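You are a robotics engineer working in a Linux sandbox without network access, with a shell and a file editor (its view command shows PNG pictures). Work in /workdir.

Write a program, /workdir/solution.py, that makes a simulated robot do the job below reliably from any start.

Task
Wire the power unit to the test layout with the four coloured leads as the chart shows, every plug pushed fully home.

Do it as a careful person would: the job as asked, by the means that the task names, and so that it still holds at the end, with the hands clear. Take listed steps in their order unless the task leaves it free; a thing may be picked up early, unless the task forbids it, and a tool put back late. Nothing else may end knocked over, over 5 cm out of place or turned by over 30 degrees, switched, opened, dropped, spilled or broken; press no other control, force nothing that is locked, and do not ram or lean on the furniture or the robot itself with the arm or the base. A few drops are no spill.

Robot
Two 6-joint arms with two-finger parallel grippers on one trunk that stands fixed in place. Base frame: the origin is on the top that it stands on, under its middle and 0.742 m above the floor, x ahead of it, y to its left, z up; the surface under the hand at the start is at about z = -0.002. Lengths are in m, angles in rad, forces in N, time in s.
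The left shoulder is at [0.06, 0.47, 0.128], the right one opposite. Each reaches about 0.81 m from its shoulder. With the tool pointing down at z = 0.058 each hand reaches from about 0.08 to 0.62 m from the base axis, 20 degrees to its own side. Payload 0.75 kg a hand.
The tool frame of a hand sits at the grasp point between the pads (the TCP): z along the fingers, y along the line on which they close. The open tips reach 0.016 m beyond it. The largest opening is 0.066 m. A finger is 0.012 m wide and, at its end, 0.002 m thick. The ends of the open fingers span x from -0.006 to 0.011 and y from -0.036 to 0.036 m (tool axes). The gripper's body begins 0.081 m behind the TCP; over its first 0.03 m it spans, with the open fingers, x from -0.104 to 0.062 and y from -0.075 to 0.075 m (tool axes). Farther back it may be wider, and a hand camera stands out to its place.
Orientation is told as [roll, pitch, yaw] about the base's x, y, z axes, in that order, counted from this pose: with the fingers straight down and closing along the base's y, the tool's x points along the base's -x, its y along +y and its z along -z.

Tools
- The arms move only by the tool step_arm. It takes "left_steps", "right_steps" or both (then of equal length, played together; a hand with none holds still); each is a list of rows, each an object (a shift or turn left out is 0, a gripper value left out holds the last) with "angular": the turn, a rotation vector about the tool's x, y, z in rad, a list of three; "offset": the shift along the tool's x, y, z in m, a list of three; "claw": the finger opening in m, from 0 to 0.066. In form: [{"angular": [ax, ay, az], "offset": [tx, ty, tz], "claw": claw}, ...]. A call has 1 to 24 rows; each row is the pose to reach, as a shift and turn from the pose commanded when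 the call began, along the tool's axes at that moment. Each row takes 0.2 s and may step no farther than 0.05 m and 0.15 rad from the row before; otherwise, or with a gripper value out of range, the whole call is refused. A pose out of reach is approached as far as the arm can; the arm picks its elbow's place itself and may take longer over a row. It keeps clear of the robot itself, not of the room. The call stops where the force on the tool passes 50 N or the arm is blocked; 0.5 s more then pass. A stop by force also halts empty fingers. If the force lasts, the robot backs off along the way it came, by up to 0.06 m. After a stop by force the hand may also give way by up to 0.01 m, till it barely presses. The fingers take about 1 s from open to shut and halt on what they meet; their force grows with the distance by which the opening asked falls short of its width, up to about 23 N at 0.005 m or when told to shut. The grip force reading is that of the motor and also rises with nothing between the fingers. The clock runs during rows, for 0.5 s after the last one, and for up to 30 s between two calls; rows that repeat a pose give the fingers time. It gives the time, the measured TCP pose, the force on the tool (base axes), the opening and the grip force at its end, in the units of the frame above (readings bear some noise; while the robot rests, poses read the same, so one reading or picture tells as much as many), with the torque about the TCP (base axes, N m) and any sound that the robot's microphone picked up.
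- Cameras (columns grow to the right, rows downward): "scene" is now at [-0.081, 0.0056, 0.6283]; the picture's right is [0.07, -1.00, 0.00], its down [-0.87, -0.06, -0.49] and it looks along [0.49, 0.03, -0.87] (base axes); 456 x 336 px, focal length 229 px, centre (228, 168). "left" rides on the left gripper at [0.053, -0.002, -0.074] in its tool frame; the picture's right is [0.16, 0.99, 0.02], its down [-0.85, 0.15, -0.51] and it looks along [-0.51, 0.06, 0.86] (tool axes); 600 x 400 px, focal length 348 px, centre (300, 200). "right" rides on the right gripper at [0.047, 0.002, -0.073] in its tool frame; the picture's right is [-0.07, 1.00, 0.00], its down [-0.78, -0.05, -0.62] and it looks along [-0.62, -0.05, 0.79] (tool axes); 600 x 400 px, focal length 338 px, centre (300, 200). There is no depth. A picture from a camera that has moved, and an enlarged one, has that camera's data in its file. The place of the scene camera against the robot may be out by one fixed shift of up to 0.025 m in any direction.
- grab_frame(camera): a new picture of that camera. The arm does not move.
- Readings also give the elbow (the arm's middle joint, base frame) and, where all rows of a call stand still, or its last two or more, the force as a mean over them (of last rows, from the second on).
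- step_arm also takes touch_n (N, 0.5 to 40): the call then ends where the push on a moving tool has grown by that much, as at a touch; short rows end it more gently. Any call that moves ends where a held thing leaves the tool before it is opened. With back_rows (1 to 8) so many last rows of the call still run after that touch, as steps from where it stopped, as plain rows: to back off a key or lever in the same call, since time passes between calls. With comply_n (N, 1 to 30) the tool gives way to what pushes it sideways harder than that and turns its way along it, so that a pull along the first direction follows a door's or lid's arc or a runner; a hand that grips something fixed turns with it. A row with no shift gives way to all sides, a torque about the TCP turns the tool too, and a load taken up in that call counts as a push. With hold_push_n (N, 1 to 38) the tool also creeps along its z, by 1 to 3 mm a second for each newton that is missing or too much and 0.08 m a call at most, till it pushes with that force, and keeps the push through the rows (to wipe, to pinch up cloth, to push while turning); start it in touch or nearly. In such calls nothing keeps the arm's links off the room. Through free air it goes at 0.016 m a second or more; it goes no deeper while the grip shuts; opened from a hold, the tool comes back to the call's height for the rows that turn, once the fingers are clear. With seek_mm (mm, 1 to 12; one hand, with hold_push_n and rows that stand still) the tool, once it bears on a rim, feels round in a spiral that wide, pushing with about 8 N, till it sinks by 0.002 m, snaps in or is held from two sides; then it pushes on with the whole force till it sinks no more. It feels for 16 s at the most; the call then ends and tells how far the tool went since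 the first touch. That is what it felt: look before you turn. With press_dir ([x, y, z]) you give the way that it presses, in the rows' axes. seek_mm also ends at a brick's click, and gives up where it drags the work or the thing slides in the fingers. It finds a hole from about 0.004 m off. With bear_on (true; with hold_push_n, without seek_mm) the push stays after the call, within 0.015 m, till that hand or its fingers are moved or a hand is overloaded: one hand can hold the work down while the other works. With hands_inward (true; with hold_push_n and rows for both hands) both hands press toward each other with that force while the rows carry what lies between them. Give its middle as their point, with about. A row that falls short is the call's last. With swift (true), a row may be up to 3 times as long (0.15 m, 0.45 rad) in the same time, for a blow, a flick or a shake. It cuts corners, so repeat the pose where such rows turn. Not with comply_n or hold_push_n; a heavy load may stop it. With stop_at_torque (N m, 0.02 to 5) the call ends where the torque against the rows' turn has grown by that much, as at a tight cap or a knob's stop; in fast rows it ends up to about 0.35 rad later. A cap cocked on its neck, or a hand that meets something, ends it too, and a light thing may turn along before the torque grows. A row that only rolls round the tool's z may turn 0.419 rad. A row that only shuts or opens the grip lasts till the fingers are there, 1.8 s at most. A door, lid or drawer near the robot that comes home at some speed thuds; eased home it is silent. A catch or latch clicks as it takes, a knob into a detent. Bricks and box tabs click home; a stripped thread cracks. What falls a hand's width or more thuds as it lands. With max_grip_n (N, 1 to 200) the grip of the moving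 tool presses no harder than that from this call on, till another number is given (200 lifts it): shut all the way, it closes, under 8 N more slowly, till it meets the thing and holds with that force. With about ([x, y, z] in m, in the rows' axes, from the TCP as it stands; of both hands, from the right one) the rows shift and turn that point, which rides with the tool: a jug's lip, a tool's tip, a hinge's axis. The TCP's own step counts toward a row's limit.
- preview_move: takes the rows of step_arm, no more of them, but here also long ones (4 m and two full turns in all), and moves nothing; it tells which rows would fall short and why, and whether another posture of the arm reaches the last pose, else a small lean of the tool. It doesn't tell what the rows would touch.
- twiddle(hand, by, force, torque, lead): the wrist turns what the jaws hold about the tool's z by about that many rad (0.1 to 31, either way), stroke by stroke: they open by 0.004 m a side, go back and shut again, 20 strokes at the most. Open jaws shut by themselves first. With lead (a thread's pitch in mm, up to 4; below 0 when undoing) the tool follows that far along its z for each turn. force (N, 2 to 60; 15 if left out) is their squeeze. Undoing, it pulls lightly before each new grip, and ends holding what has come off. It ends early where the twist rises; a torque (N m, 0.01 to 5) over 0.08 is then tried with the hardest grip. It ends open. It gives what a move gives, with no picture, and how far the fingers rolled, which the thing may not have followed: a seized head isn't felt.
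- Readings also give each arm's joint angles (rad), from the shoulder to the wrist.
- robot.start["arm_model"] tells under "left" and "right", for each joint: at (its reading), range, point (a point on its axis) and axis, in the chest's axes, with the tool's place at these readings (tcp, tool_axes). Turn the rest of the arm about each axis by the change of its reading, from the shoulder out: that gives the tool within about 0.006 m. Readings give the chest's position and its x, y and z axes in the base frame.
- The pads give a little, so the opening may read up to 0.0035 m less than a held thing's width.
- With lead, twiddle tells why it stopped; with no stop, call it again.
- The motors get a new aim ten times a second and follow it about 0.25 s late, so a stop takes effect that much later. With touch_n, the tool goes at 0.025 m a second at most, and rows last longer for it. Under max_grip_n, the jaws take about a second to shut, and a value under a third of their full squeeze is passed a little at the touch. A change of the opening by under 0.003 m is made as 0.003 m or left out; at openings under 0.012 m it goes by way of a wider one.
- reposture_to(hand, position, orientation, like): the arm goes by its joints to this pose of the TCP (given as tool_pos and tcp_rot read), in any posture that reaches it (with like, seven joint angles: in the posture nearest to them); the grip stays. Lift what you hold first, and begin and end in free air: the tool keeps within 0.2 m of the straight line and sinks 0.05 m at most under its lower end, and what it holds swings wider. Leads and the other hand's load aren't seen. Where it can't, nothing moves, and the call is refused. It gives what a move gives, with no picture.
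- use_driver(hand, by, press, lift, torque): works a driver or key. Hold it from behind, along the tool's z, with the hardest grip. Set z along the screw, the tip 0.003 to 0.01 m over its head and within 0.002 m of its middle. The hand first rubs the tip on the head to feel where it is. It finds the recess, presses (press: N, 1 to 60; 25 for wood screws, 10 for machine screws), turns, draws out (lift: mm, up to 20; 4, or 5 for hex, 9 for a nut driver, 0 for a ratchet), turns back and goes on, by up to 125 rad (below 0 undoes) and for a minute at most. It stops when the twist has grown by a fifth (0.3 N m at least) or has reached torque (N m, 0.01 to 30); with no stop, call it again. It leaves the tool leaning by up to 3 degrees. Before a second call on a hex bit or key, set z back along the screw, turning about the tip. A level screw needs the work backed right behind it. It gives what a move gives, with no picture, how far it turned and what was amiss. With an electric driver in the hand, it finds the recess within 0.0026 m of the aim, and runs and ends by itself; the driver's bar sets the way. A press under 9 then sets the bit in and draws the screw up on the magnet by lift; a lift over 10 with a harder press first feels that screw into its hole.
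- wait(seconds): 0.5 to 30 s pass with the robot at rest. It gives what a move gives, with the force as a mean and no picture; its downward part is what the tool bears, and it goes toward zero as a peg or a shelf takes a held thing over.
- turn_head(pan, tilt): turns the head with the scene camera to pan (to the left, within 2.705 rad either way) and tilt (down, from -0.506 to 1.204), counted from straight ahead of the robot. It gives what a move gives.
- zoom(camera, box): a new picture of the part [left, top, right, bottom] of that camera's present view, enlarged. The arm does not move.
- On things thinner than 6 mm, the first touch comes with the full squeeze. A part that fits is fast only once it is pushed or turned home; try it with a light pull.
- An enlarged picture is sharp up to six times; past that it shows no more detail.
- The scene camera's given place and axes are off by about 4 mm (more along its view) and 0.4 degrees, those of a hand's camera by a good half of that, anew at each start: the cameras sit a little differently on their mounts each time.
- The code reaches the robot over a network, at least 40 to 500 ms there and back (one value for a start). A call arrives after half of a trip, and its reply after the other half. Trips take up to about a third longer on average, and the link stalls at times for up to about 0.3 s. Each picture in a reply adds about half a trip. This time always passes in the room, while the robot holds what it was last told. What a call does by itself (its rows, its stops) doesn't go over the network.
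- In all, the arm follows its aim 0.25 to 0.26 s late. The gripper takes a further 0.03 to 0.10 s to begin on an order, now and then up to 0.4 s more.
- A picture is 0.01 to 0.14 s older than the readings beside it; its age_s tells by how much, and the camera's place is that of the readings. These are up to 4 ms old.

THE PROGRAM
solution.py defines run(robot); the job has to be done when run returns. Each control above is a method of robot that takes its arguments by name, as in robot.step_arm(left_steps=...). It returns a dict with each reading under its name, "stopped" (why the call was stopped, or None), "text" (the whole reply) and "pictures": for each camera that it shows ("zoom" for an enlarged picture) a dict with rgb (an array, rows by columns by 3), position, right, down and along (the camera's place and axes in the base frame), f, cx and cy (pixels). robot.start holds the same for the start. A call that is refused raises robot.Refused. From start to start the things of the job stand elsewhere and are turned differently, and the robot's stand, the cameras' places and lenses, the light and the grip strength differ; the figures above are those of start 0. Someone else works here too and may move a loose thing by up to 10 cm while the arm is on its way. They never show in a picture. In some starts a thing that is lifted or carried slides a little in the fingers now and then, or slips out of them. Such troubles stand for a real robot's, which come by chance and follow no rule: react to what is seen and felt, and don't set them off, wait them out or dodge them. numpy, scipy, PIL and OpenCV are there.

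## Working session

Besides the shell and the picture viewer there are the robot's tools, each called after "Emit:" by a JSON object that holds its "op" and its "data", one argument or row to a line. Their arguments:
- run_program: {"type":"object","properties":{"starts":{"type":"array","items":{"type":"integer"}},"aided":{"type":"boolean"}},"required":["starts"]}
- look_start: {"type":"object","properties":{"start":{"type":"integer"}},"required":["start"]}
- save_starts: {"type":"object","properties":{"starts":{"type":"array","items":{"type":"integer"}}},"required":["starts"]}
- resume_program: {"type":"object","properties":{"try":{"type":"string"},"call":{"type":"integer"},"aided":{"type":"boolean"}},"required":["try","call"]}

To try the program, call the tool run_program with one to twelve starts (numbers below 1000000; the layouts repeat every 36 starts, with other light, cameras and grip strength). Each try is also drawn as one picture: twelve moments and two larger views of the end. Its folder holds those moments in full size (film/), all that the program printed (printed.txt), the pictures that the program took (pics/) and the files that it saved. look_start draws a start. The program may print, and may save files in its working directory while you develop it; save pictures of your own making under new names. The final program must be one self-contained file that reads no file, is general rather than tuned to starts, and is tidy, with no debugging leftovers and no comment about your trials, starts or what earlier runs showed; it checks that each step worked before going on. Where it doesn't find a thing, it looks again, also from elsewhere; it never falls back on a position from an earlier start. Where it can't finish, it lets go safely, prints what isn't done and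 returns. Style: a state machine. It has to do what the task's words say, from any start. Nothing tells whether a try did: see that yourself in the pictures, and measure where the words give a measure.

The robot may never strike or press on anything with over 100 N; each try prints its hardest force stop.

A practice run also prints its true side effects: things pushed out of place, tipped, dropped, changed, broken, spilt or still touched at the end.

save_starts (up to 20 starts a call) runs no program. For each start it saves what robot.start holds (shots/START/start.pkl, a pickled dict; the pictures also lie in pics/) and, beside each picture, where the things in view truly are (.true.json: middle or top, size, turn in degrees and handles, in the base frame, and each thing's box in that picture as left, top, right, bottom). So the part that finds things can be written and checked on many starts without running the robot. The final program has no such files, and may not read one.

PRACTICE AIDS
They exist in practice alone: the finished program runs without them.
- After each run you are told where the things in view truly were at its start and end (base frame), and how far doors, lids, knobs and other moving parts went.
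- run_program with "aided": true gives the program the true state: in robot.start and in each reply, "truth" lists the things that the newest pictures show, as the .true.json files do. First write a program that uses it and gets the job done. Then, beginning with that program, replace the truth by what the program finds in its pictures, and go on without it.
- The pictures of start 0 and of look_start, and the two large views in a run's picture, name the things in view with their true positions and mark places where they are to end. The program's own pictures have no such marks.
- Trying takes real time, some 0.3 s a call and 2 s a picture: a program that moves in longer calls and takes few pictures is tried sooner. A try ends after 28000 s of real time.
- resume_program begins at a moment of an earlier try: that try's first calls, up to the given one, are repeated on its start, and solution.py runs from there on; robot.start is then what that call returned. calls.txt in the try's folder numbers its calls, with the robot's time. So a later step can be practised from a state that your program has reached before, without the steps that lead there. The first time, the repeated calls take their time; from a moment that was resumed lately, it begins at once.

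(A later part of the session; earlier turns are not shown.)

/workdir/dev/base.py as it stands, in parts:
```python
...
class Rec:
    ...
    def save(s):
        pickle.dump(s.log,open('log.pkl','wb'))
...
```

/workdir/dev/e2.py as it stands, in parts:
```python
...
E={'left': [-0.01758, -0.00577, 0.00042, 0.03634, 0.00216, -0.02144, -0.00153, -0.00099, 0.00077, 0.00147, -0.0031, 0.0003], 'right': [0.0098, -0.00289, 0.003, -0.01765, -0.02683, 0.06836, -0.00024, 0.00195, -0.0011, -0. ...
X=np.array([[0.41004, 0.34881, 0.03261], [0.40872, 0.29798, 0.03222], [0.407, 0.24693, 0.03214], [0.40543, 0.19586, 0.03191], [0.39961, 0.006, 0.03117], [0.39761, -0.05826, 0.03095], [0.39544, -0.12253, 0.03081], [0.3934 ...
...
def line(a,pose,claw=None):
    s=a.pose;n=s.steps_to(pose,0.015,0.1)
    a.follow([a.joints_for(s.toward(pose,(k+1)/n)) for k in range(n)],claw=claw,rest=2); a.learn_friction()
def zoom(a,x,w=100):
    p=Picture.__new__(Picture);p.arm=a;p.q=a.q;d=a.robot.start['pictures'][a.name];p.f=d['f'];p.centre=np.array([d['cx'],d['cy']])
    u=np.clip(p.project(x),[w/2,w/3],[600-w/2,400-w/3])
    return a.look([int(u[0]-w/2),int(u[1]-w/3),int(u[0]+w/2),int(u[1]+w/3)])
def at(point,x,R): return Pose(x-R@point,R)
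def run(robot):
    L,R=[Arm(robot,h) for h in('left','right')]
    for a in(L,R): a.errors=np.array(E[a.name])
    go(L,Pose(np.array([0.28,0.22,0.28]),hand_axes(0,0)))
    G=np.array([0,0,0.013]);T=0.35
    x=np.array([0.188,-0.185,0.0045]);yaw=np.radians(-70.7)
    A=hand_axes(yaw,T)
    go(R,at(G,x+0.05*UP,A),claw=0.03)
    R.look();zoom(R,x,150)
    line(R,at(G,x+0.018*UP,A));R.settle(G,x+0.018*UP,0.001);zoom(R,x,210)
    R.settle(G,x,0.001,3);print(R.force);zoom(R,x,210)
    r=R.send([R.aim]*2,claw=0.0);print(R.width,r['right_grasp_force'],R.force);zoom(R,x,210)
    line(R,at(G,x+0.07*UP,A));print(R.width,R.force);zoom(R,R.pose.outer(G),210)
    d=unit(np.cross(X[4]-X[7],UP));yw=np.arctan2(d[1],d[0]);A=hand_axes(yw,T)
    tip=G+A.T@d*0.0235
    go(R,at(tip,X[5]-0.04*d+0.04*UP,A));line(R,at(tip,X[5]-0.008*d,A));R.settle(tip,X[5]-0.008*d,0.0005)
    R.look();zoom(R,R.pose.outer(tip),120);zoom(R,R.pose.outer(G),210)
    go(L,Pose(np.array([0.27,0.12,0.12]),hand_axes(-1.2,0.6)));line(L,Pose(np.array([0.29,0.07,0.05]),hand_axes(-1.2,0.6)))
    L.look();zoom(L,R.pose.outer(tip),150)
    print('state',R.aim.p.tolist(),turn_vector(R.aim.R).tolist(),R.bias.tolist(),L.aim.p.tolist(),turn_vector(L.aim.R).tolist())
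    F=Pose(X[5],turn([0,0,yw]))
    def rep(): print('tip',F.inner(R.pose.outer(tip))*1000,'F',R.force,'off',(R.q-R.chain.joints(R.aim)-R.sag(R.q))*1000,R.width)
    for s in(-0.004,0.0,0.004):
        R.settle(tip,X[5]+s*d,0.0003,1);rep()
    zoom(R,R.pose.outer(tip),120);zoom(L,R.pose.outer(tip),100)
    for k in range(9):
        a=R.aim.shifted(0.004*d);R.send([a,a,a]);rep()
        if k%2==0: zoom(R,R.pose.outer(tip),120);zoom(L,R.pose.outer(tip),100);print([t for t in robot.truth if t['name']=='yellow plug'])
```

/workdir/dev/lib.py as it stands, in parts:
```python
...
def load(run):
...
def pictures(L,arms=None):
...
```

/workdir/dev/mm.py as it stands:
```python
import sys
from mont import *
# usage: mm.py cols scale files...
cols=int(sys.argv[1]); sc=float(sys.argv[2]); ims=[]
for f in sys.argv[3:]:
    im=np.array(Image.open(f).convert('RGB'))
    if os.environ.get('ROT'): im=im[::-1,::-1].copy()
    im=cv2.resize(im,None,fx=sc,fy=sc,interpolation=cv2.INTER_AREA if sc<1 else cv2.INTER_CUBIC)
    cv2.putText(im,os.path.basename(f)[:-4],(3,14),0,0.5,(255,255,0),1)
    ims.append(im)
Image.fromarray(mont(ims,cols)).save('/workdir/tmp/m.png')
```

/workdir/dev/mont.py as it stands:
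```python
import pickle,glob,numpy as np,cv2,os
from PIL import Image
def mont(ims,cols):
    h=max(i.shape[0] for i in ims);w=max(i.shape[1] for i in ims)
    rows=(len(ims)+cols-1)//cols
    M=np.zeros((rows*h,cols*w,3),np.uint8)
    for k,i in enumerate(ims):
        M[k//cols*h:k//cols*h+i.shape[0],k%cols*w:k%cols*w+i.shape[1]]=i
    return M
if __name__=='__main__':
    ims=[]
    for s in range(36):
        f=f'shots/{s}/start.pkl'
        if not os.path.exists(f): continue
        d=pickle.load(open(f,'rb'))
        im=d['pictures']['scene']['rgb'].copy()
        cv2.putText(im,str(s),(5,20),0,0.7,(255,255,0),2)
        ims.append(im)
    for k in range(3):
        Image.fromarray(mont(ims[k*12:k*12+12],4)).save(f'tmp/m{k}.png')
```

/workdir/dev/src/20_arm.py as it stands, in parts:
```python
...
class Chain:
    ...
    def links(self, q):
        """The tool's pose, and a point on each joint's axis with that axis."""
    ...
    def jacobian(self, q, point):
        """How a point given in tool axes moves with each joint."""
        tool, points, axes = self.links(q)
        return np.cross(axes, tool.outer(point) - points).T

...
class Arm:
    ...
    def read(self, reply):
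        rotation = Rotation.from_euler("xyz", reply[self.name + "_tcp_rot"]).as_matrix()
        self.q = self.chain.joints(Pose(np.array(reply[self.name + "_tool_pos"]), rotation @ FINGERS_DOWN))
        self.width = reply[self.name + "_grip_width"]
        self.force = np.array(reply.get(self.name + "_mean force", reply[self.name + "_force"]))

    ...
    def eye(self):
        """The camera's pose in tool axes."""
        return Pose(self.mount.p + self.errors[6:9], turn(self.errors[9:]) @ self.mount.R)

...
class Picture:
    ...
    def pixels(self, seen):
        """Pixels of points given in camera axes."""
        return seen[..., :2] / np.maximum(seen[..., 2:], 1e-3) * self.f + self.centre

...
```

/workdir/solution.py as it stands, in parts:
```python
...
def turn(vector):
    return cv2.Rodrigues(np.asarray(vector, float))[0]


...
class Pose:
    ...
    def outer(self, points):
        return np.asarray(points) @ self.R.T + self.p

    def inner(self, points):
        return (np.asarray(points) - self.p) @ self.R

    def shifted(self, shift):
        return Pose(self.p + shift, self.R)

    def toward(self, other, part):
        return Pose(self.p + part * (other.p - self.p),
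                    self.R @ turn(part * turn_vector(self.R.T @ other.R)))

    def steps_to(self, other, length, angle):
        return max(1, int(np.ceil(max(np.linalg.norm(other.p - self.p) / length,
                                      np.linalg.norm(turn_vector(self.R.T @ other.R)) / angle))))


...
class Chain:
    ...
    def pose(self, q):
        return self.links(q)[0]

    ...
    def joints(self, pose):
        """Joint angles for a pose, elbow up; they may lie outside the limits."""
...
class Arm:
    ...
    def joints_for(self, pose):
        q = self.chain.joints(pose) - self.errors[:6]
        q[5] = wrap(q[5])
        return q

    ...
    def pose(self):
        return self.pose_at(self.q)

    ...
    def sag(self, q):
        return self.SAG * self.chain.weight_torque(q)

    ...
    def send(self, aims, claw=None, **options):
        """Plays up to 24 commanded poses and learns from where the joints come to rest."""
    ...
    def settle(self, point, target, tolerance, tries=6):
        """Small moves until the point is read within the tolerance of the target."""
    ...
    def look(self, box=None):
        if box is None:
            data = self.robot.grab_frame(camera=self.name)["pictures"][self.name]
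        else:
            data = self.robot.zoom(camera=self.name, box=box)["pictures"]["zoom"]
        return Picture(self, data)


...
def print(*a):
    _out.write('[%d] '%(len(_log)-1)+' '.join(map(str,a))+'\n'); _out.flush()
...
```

View /workdir/tmp/m.png

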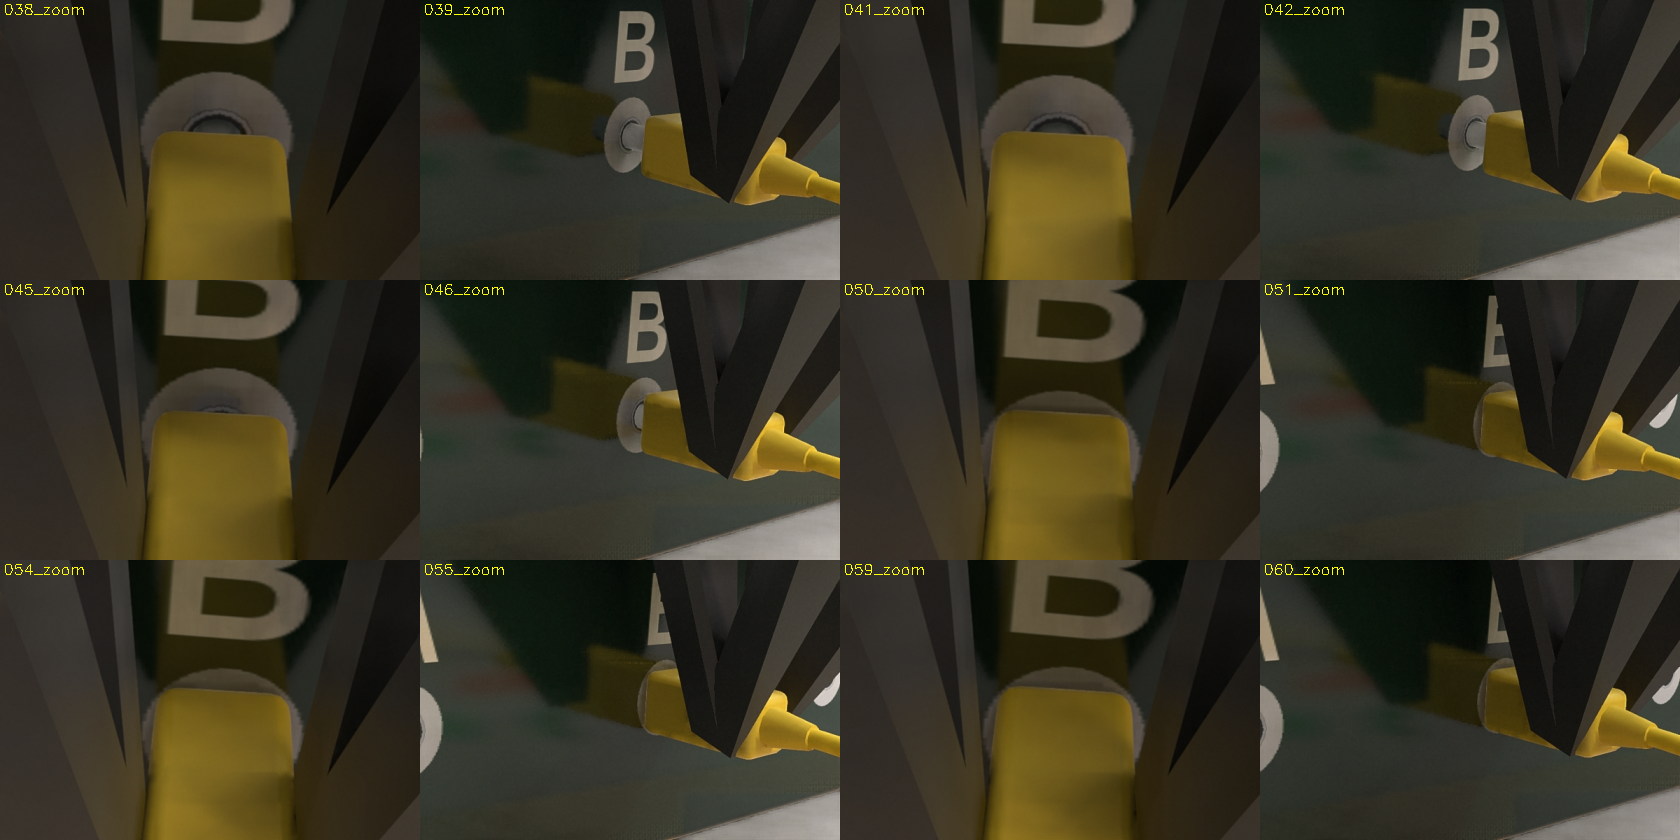

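```bash
cd /workdir/dev; python3 - <<'EOF'
from lib import *
import re
L=load('009_start9');arms,P=pictures(L);a=arms['right']
print({k:v for k,v in L[41][2].items() if not k.startswith(('left','right','text','truth'))})
offs={}
for l in open('/workdir/runs/009_start9/out.txt'):
    m=re.match(r'\[(\d+)\] tip.*off \[(.*)\]',l)
    if m: offs[int(m[1])]=np.array(m[2].split(),float)
T=[];O=[]
for i,o in offs.items():
    r=L[i][2];a.read(r);t,p,ax=a.chain.links(a.q)
    tau=a.chain.jacobian(a.q,np.zeros(3)).T@a.force+ax@r['right_torque']
    print(i,tau,o,r['right_torque']);T.append(tau);O.append(o)
T=np.array(T);O=np.array(O)
for j in range(6): print(j,np.polyfit(T[:,j],O[:,j],1))
EOF
```

```text
{'stopped': None, 't': 39.7, 'chest position': [-0.0, 0.0001, 0.1279], 'chest axes': [[1.0, 0.0, 0.0001], [0.0, 1.0, 0.0], [-0.0001, 0.0, 1.0]], 'head pan, tilt': [0.099, 0.937], 'heard': 'snap', 'pictures': {}}
29 [-0.0623  0.3962  0.7546  0.0662  0.4155  0.0066] [ 5.869  -9.266   8.6805 -3.8809  2.2093  9.1163] [-0.04, -0.02, -0.02]
30 [-0.295   0.2546  0.9508  0.0046  0.5873 -0.0342] [  7.292  -10.0161  10.3196  -0.7879  -0.9325   7.1458] [0.01, -0.01, 0.04]
31 [ 0.977  -0.6143  1.2641  0.4837  1.0744  0.0677] [ 13.5725 -12.7025  14.9284   0.8744   0.3215   9.8269] [0.03, -0.04, -0.06]
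34 [ 0.7908 -0.8649  2.075   0.4751  1.8173  0.0982] [ 17.9727 -14.8444  17.5224   5.2842   5.7502   9.7484] [-0.03, -0.1, -0.11]
37 [ 1.0762 -1.3235  2.65    0.6762  2.4449  0.1488] [ 22.4183 -16.0928  18.5629   5.535   12.4846  11.7745] [-0.05, -0.07, -0.17]
38 [ 1.431  -1.853   3.1248  0.8808  3.0104  0.2458] [ 27.2602 -19.4289  23.1944   8.8059  16.3158  13.945 ] [-0.05, -0.1, -0.27]
41 [ 1.6384 -1.8777  2.7608  0.7817  2.7157  0.1327] [ 25.9607 -19.2946  22.6372   8.7356  15.7051  10.7566] [-0.05, -0.14, -0.15]
42 [ 1.8429 -2.7615  3.743   0.9549  3.8447  0.1797] [ 33.2282 -21.4714  25.687    8.0906  24.5704  13.2971] [-0.09, -0.15, -0.21]
45 [ 2.2675 -3.6067  4.4834  1.1757  4.7645  0.227 ] [ 38.8628 -23.1177  27.2327  12.9597  33.7546  13.988 ] [-0.1, -0.16, -0.26]
46 [ 2.4702 -4.1816  5.2178  1.4057  5.5919  0.2856] [ 44.4767 -26.4182  31.7845  16.3909  39.0326  15.8536] [-0.09, -0.09, -0.32]
49 [ 3.0955 -4.7464  6.0097  1.7     6.4616  0.2527] [ 49.8601 -29.8623  36.494   20.3188  45.3406  16.2764] [-0.13, -0.01, -0.3]
50 [ 3.2372 -5.8409  6.6947  1.8226  7.5431  0.3104] [ 55.2137 -30.5206  36.0158  24.8368  57.8239  16.6283] [-0.17, 0.0, -0.37]
0 [14.2073  6.6323]
1 [  3.5555 -11.4139]
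2 [4.6148 7.4765]
3 [14.397  -3.5796]
4 [ 8.202 -6.494]
5 [27.4041  7.9757]
```

```bash
cd /workdir; python3 - <<'EOF'
s=open('dev/e2.py').read()
s=s[:s.index("    F=Pose(X[5]")]
s=s.replace("R.look();zoom(R,x,150)","pass").replace(";zoom(R,x,210)","").replace(";zoom(R,R.pose.outer(G),210)","")
s+='''    F=Pose(X[5],turn([0,0,yw]))
    GIVE=np.array([14,3.5,4.6,14,8,27])*1e-3
    def rep(*a): print(*a,'tip',(F.inner(R.pose.outer(tip))*1000).round(1),'F',R.force.round(1))
    def press(forces,ds):
        c0=R.chain.joints(R.aim);p0=R.pose;q0=R.q
        for f in forces:
            s=(R.pose.p-p0.p)@d+ds
            c=c0+R.joints_for(p0.shifted(s*d))-q0+GIVE*(R.chain.jacobian(q0,tip).T@d*f)
            a=R.chain.pose(c);r=R.send([a,a,a]);rep(f,r.get('heard'))
            z=F.inner(R.pose.outer(tip))[0]
            if (f>0 and z>0.0075) or (f<0 and z<0.0): break
        return z
    def relax():
        a=R.chain.pose(R.q-R.sag(R.q)-R.bias);n=R.aim.steps_to(a,0.015,0.05)
        R.send([R.aim.toward(a,(k+1)/n) for k in range(n)]+[a]);rep('relax')
    for oy,oz in((0,0),(0,1.5),(0,-1.5),(1.5,0),(-1.5,0),(0,2.5),(0,-2.5),(2.5,0),(-2.5,0)):
        print('== offset',oy,oz);o=F.R@[0,oy/1000+0.0005,oz/1000-0.0005]
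        line(R,at(tip,X[5]+o-0.02*d,A))
        for s,n in((-0.009,1),(-0.005,1),(-0.002,2)): R.settle(tip,X[5]+o+s*d,0.0005,n)
        rep('before')
        z=press([2,4,6,8,10,12,15,18,21],0.002);zoom(L,R.pose.outer(tip),100);relax()
        if z>0.002: press([-3,-5,-7,-9,-12,-15,-18,-21],-0.002);relax()
'''
open('dev/e3.py','w').write(s)
EOF
cat dev/src/*.py dev/e3.py dev/wrap.txt > solution.py
```

```text
(no output)
```

Emit:
{"op": "run_program", "data": {
  "starts": [9],
  "aided": true
}}

```text
start 9: the program ran to its end; ended at 156 s after 133 calls; force stops 0; side effects: wr yellow lead b is still touched; picture: runs/010_start9/film.png
truly, at the start (base frame, m): red lead middle [0.263, 0.01, 0.0]; red plug middle [0.284, 0.273, 0.004], turned 96.0 degrees; red plug middle [0.245, -0.278, 0.004], turned 121.0 degrees; blue lead middle [0.102, 0.001, 0.0]; blue plug middle [0.176, 0.248, 0.004], turned 112.0 degrees; blue plug middle [0.126, -0.282, 0.004], turned 68.0 degrees; green lead middle [0.333, 0.109, 0.0]; green plug middle [0.348, 0.392, 0.004], turned 115.0 degrees; green plug middle [0.327, -0.169, 0.004], turned 111.0 degrees; yellow lead middle [0.215, 0.097, 0.0]; yellow plug middle [0.23, 0.389, 0.004], turned 100.0 degrees; yellow plug middle [0.188, -0.185, 0.004], turned 55.0 degrees; test layout chart middle [0.621, 0.06, 0.132], turned -92.0 degrees
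truly, at the end (base frame, m): red lead middle [0.263, 0.01, 0.0]; red plug middle [0.245, -0.278, 0.004], turned 121.0 degrees; blue lead middle [0.102, 0.001, 0.0]; blue plug middle [0.126, -0.282, 0.004], turned 68.0 degrees; green lead middle [0.333, 0.109, 0.0]; green plug middle [0.327, -0.169, 0.004], turned 111.0 degrees; yellow lead middle [0.212, 0.118, 0.005]; yellow plug middle [0.372, -0.059, 0.034], turned -19.0 degrees; test layout chart middle [0.621, 0.06, 0.132], turned -92.0 degrees; grey model paint pot middle [0.628, -0.241, 0.023], turned 93.0 degrees; blue model paint pot middle [0.656, -0.298, 0.023], turned 40.0 degrees; yellow model paint pot middle [0.625, -0.341, 0.023], turned 3.0 degrees
t recent call last):
  File "solution.py", line 419, in run
    try: _run(_Rec(robot))
         ~~~~^^^^^^^^^^^^^
  File "solution.py", line 392, in run
    z=press([2,4,6,8,10,12,15,18,21],0.002);zoom(L,R.pose.outer(tip),100);relax()
  File "solution.py", line 380, in press
    a=R.chain.pose(c);r=R.send([a,a,a]);rep(f,r.get('heard'))
                        ~~~~~~^^^^^^^^^
  File "solution.py", line 200, in send
    raise Setback(f"{self.name} arm {reply['stopped']}")
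<run_path>.Setback: right arm stopped in row 3 (right hand): the arm was blocked; the commanded pose is now the measured one
```

```bash
cd /workdir; grep -v -e settle -e state -e '!! heard' runs/010_start9/out.txt | sed 's/None//; s/^\[[0-9]*\] //; s/  */ /g'; ROT=1 python3 dev/mm.py 5 0.55 $(ls runs/010_start9/pics/*.png | tail -n 10) 
```

```text
[0.1 0.4 3. ]
0.0111 32.7 [-1.81 -0.74 8.35]
0.0111 [ 0.11 0.23 -1.17]
== offset 0 0
before tip [-1.5 0.4 -0.1] F [-1.8 -2.4 0.3]
2 tip [-0.4 0.6 -0.2] F [-2.5 -2.2 -0.8]
4 tip [ 0.6 0.9 -0.3] F [-3.4 -0.9 -1.6]
6 tip [ 1.6 0.8 -0.3] F [-5.7 -2. -1.1]
8 tip [ 2.8 0.8 -0.1] F [-8.6 -2.2 -1.1]
10 tip [3.3 0.9 0. ] F [-9.8 -2.1 -1.5]
12 tip [ 4.2 1. -0.5] F [-12.5 -2.3 -0.8]
15 snap tip [ 8.2 0.9 -0.1] F [-11.1 2.4 -4.2]
relax tip [ 8.2 0.5 -0.1] F [ 0.9 -0.6 -4.3]
-3 tip [ 8.2 0.4 -0.1] F [ 4.2 0. -1.3]
-5 tip [8.2 0.4 0.1] F [5.5 0.6 0.4]
-7 tip [8.2 0.3 0.1] F [ 8.5 0.3 -0.8]
-9 tip [ 6.5 -0. -0.3] F [ 8.9 0.1 -2.1]
-12 tip [ 5.3 0.2 -0.1] F [10.1 -1.9 3. ]
-15 pop tip [-43.1 27.4 -4. ] F [1.1 0.2 0.6]
relax tip [-43.2 27.4 -4. ] F [ 0. -0.7 -0.5]
== offset 0 1.5
before tip [-1.8 0.5 0.8] F [-1.9 -2.6 0.1]
2 tip [-0. 0.8 0.3] F [-2.9 -2. -0.9]
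4 tip [1.6 0.7 0. ] F [-6.3 -2.5 -0.4]
6 tip [2.7 0.8 0.1] F [-7.4 -1.8 -1. ]
8 tip [ 3.3 0.8 -0. ] F [-9.8 -1.7 -0.6]
10 tip [3.9 1.2 0.1] F [-12.1 -2.1 -0.4]
12 snap tip [7.3 0.9 0.1] F [-11.3 0.2 -2.4]
15 tip [ 8.3 0.8 -0.1] F [-20.1 -2. -0.1]
relax tip [ 8.3 0.5 -0.1] F [ 0.9 -0.5 -2.7]
-3 tip [ 8.3 0.4 -0.1] F [ 3.1 0.7 -0.9]
-5 tip [ 8.3 0.4 -0.1] F [ 6.1 0.6 -0.9]
-7 tip [ 8.2 0.4 -0. ] F [ 6.6 0.1 -1.2]
-9 tip [ 8.2 0.3 -0. ] F [ 9. -0.2 -2.2]
-12 tip [7.4 0.1 0. ] F [ 9.9 -1.2 3.2]
-15 pop tip [-40.1 27. -3.7] F [ 3.3 -0.7 1.4]
relax tip [-40.1 25.7 -3.8] F [-0.9 -0.5 0.2]
== offset 0 -1.5
before tip [-2.2 0.6 -1.9] F [-1.1 -2.3 -0.4]
2 tip [ 0.5 -0. -1.4] F [-5.8 -3.8 2.9]
4 tip [ 1.7 0.9 -0.7] F [-7. -3.5 1.7]
6 tip [ 3. 1. -0.6] F [-8.4 -3.2 2.1]
8 tip [ 3.6 0.9 -0.9] F [-10.6 -2.8 1.7]
10 tip [ 4.2 0.9 -0.9] F [-12.8 -3.8 2.3]
12 snap tip [ 8. 0.9 -0.6] F [-13.7 -0.3 0.1]
relax tip [ 7.9 0.5 -0.6] F [-0.3 -1.2 -0.2]
-3 tip [ 8. 0.2 -0.6] F [2.6 0.8 1.8]
-5 tip [ 8. 0.2 -0.5] F [ 4.9 -0.2 0.8]
-7 tip [ 8. 0.1 -0.5] F [ 7.7 -0.6 -0.1]
-9 tip [ 8. 0.1 -0.5] F [ 9.3 0.4 -0.3]
-12 tip [ 7.4 0.2 -0.8] F [10.2 -1.4 2.6]
-15 pop tip [-40.5 26.9 -3.8] F [ 2.8 -0.5 1.5]
relax tip [-40.3 26.8 -4.1] F [-1.2 -0.6 -1. ]
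== offset 1.5 0
before tip [-1.8 1.9 -0.6] F [-0.7 -1.7 -0.3]
2 tip [ 0.6 0.9 -0.6] F [-3.4 -2.3 -2. ]
4 tip [ 1.7 0.9 -0.9] F [-6.2 -2.7 -1.2]
6 tip [ 2.9 0.8 -0.7] F [-8.3 -2.9 0. ]
8 tip [ 3.5 0.8 -0.6] F [-11. -3.5 -0.5]
10 tip [ 4.2 0.8 -0.7] F [-12.5 -2.2 -0.5]
12 snap tip [ 8.2 0.6 -0.8] F [-12.2 -0.7 -2.2]
relax tip [ 8.1 0.2 -0.9] F [ 0.3 -0.6 -0.6]
-3 tip [ 8.1 0.1 -0.8] F [ 3.5 1.2 -0.4]
-5 tip [ 8.1 -0. -0.8] F [ 5. -1. 0.9]
-7 tip [ 8.1 -0.1 -0.7] F [ 7.6 -0.9 1.6]
-9 tip [ 8.1 -0.2 -0.7] F [8.9 0.3 0.4]
-12 tip [ 7.8 -0.3 -0.7] F [10.5 -1.6 2.3]
-15 pop tip [-40.7 27. -4. ] F [ 3.8 -1.2 1.9]
relax tip [-40.6 26. -4.1] F [ 0.2 -0.1 -0.9]
== offset -1.5 0
before tip [-1.9 -0.7 -0.9] F [-1.6 -2. 0.6]
2 tip [ 0.1 0.3 -0.7] F [-2.7 -1.2 -0.8]
4 tip [ 1.6 0.3 -0.7] F [-5.2 -1.2 -0.4]
6 tip [ 2.2 0.4 -0.7] F [-7.6 -1.4 0.1]
8 tip [ 3.1 0.3 -0.7] F [-10.2 -2.1 0.1]
10 tip [ 4.1 0.5 -0.7] F [-11.2 -0.5 -0.8]
12 snap tip [ 8.3 0.4 -0.5] F [-10.8 1.1 -2. ]
relax tip [ 8.3 0. -0.5] F [-0.9 -1.2 -1.7]
-3 tip [ 8.2 -0.1 -0.4] F [ 5.5 0.7 -5.6]
-5 tip [ 8.2 -0.1 -0.5] F [ 6.4 1.4 -4.4]
-7 tip [ 8.2 -0.2 -0.5] F [ 7.8 -0.4 -2.4]
-9 tip [ 8.1 -0.2 -0.5] F [ 8.4 -0.4 -2. ]
-12 tip [ 7.1 -0.1 -0.9] F [10.2 -1.8 2.2]
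-15 pop tip [-40.5 26.4 -3.7] F [ 2.8 -0.4 1.6]
relax tip [-40.6 25.6 -3.8] F [ 0.7 0.1 -1. ]
== offset 0 2.5
before tip [-2.6 -0.5 1. ] F [-1.1 -2.3 -0.7]
2 tip [-0.4 -0.5 3.4] F [-5. -2.4 -0.2]
4 tip [-0.4 -0.4 3.4] F [-8. -2.4 0. ]
6 tip [-0.5 -0.2 3.3] F [-9. -3.2 -0.4]
8 tip [-0.4 0.3 3.5] F [-11.6 -2.9 2. ]
10 tip [-0.4 0.3 3.3] F [-16.1 -3. 1.7]
12 tip [-0.4 0.4 3.4] F [-15.6 -3. -0.7]
15 tip [-0.4 0.6 3.3] F [-18.6 -3.2 1. ]
18 tip [-0.4 0.7 3.3] F [-21.8 -2. 1.5]
 !! stopped in row 3 (right hand): the arm was blocked; the commanded pose is now the measured one
Traceback (most recent call last):
 File "solution.py", line 419, in run
 try: _run(_Rec(robot))
 ~~~~^^^^^^^^^^^^^
 File "solution.py", line 392, in run
 z=press([2,4,6,8,10,12,15,18,21],0.002);zoom(L,R.pose.outer(tip),100);relax()
 File "solution.py", line 380, in press
 a=R.chain.pose(c);r=R.send([a,a,a]);rep(f,r.get('heard'))
 ~~~~~~^^^^^^^^^
 File "solution.py", line 200, in send
 raise Setback(f"{self.name} arm {reply['stopped']}")
<run_path>.Setback: right arm stopped in row 3 (right hand): the arm was blocked; the commanded pose is now the measured one

cpu 1.039220858
```

View /workdir/tmp/m.png

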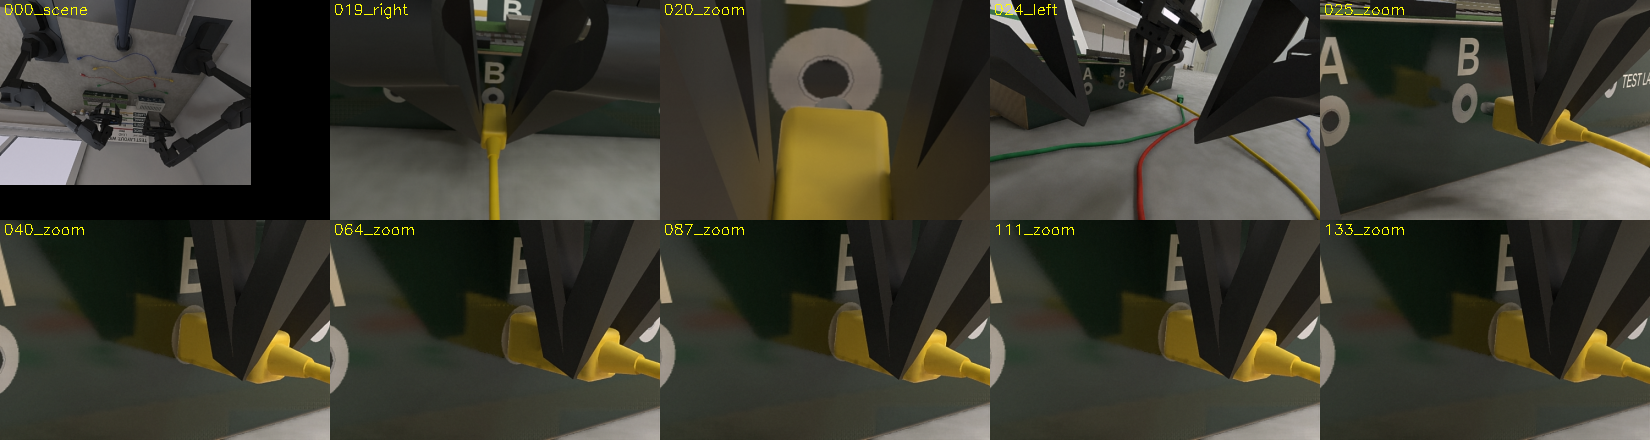

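```bash
cd /workdir/dev; cat > t4.py <<'EOF'
from lib import *
ims=[];big=[]
for run in ['007_start0','007_start9','007_start10','007_start32']:
    L=load(run);arms,P=pictures(L);E,X=pickle.load(open(f'/workdir/runs/{run}/cal.pkl','rb'))
    for h,a in arms.items():
        a.errors=E[h];Q=[p for p in P if p.arm is a]
        M=np.percentile([p.rgb for p in Q],80,axis=0).astype('u1');big.append(cv2.resize(M,None,fx=.6,fy=.6))
        for s in(-1,1):
            u=Q[0].pixels(a.eye.inner([[0.006,s*0.033,0.016],[-0.006,s*0.033,0.016],[0.006,s*0.035,0.016]]))
            im=cv2.resize(cv2.getRectSubPix(M,(60,60),tuple(u[0])),None,fx=3,fy=3,interpolation=cv2.INTER_CUBIC)
            for v in u: cv2.circle(im,tuple(((v-u[0])*3+89.5).round().astype(int).tolist()),2,(255,0,0),-1)
            ims.append(im)
Image.fromarray(np.vstack([mont(ims,8),mont(big,4)])).save('/workdir/tmp/m.png')
EOF
python3 t4.py
```

```text
(no output)
```

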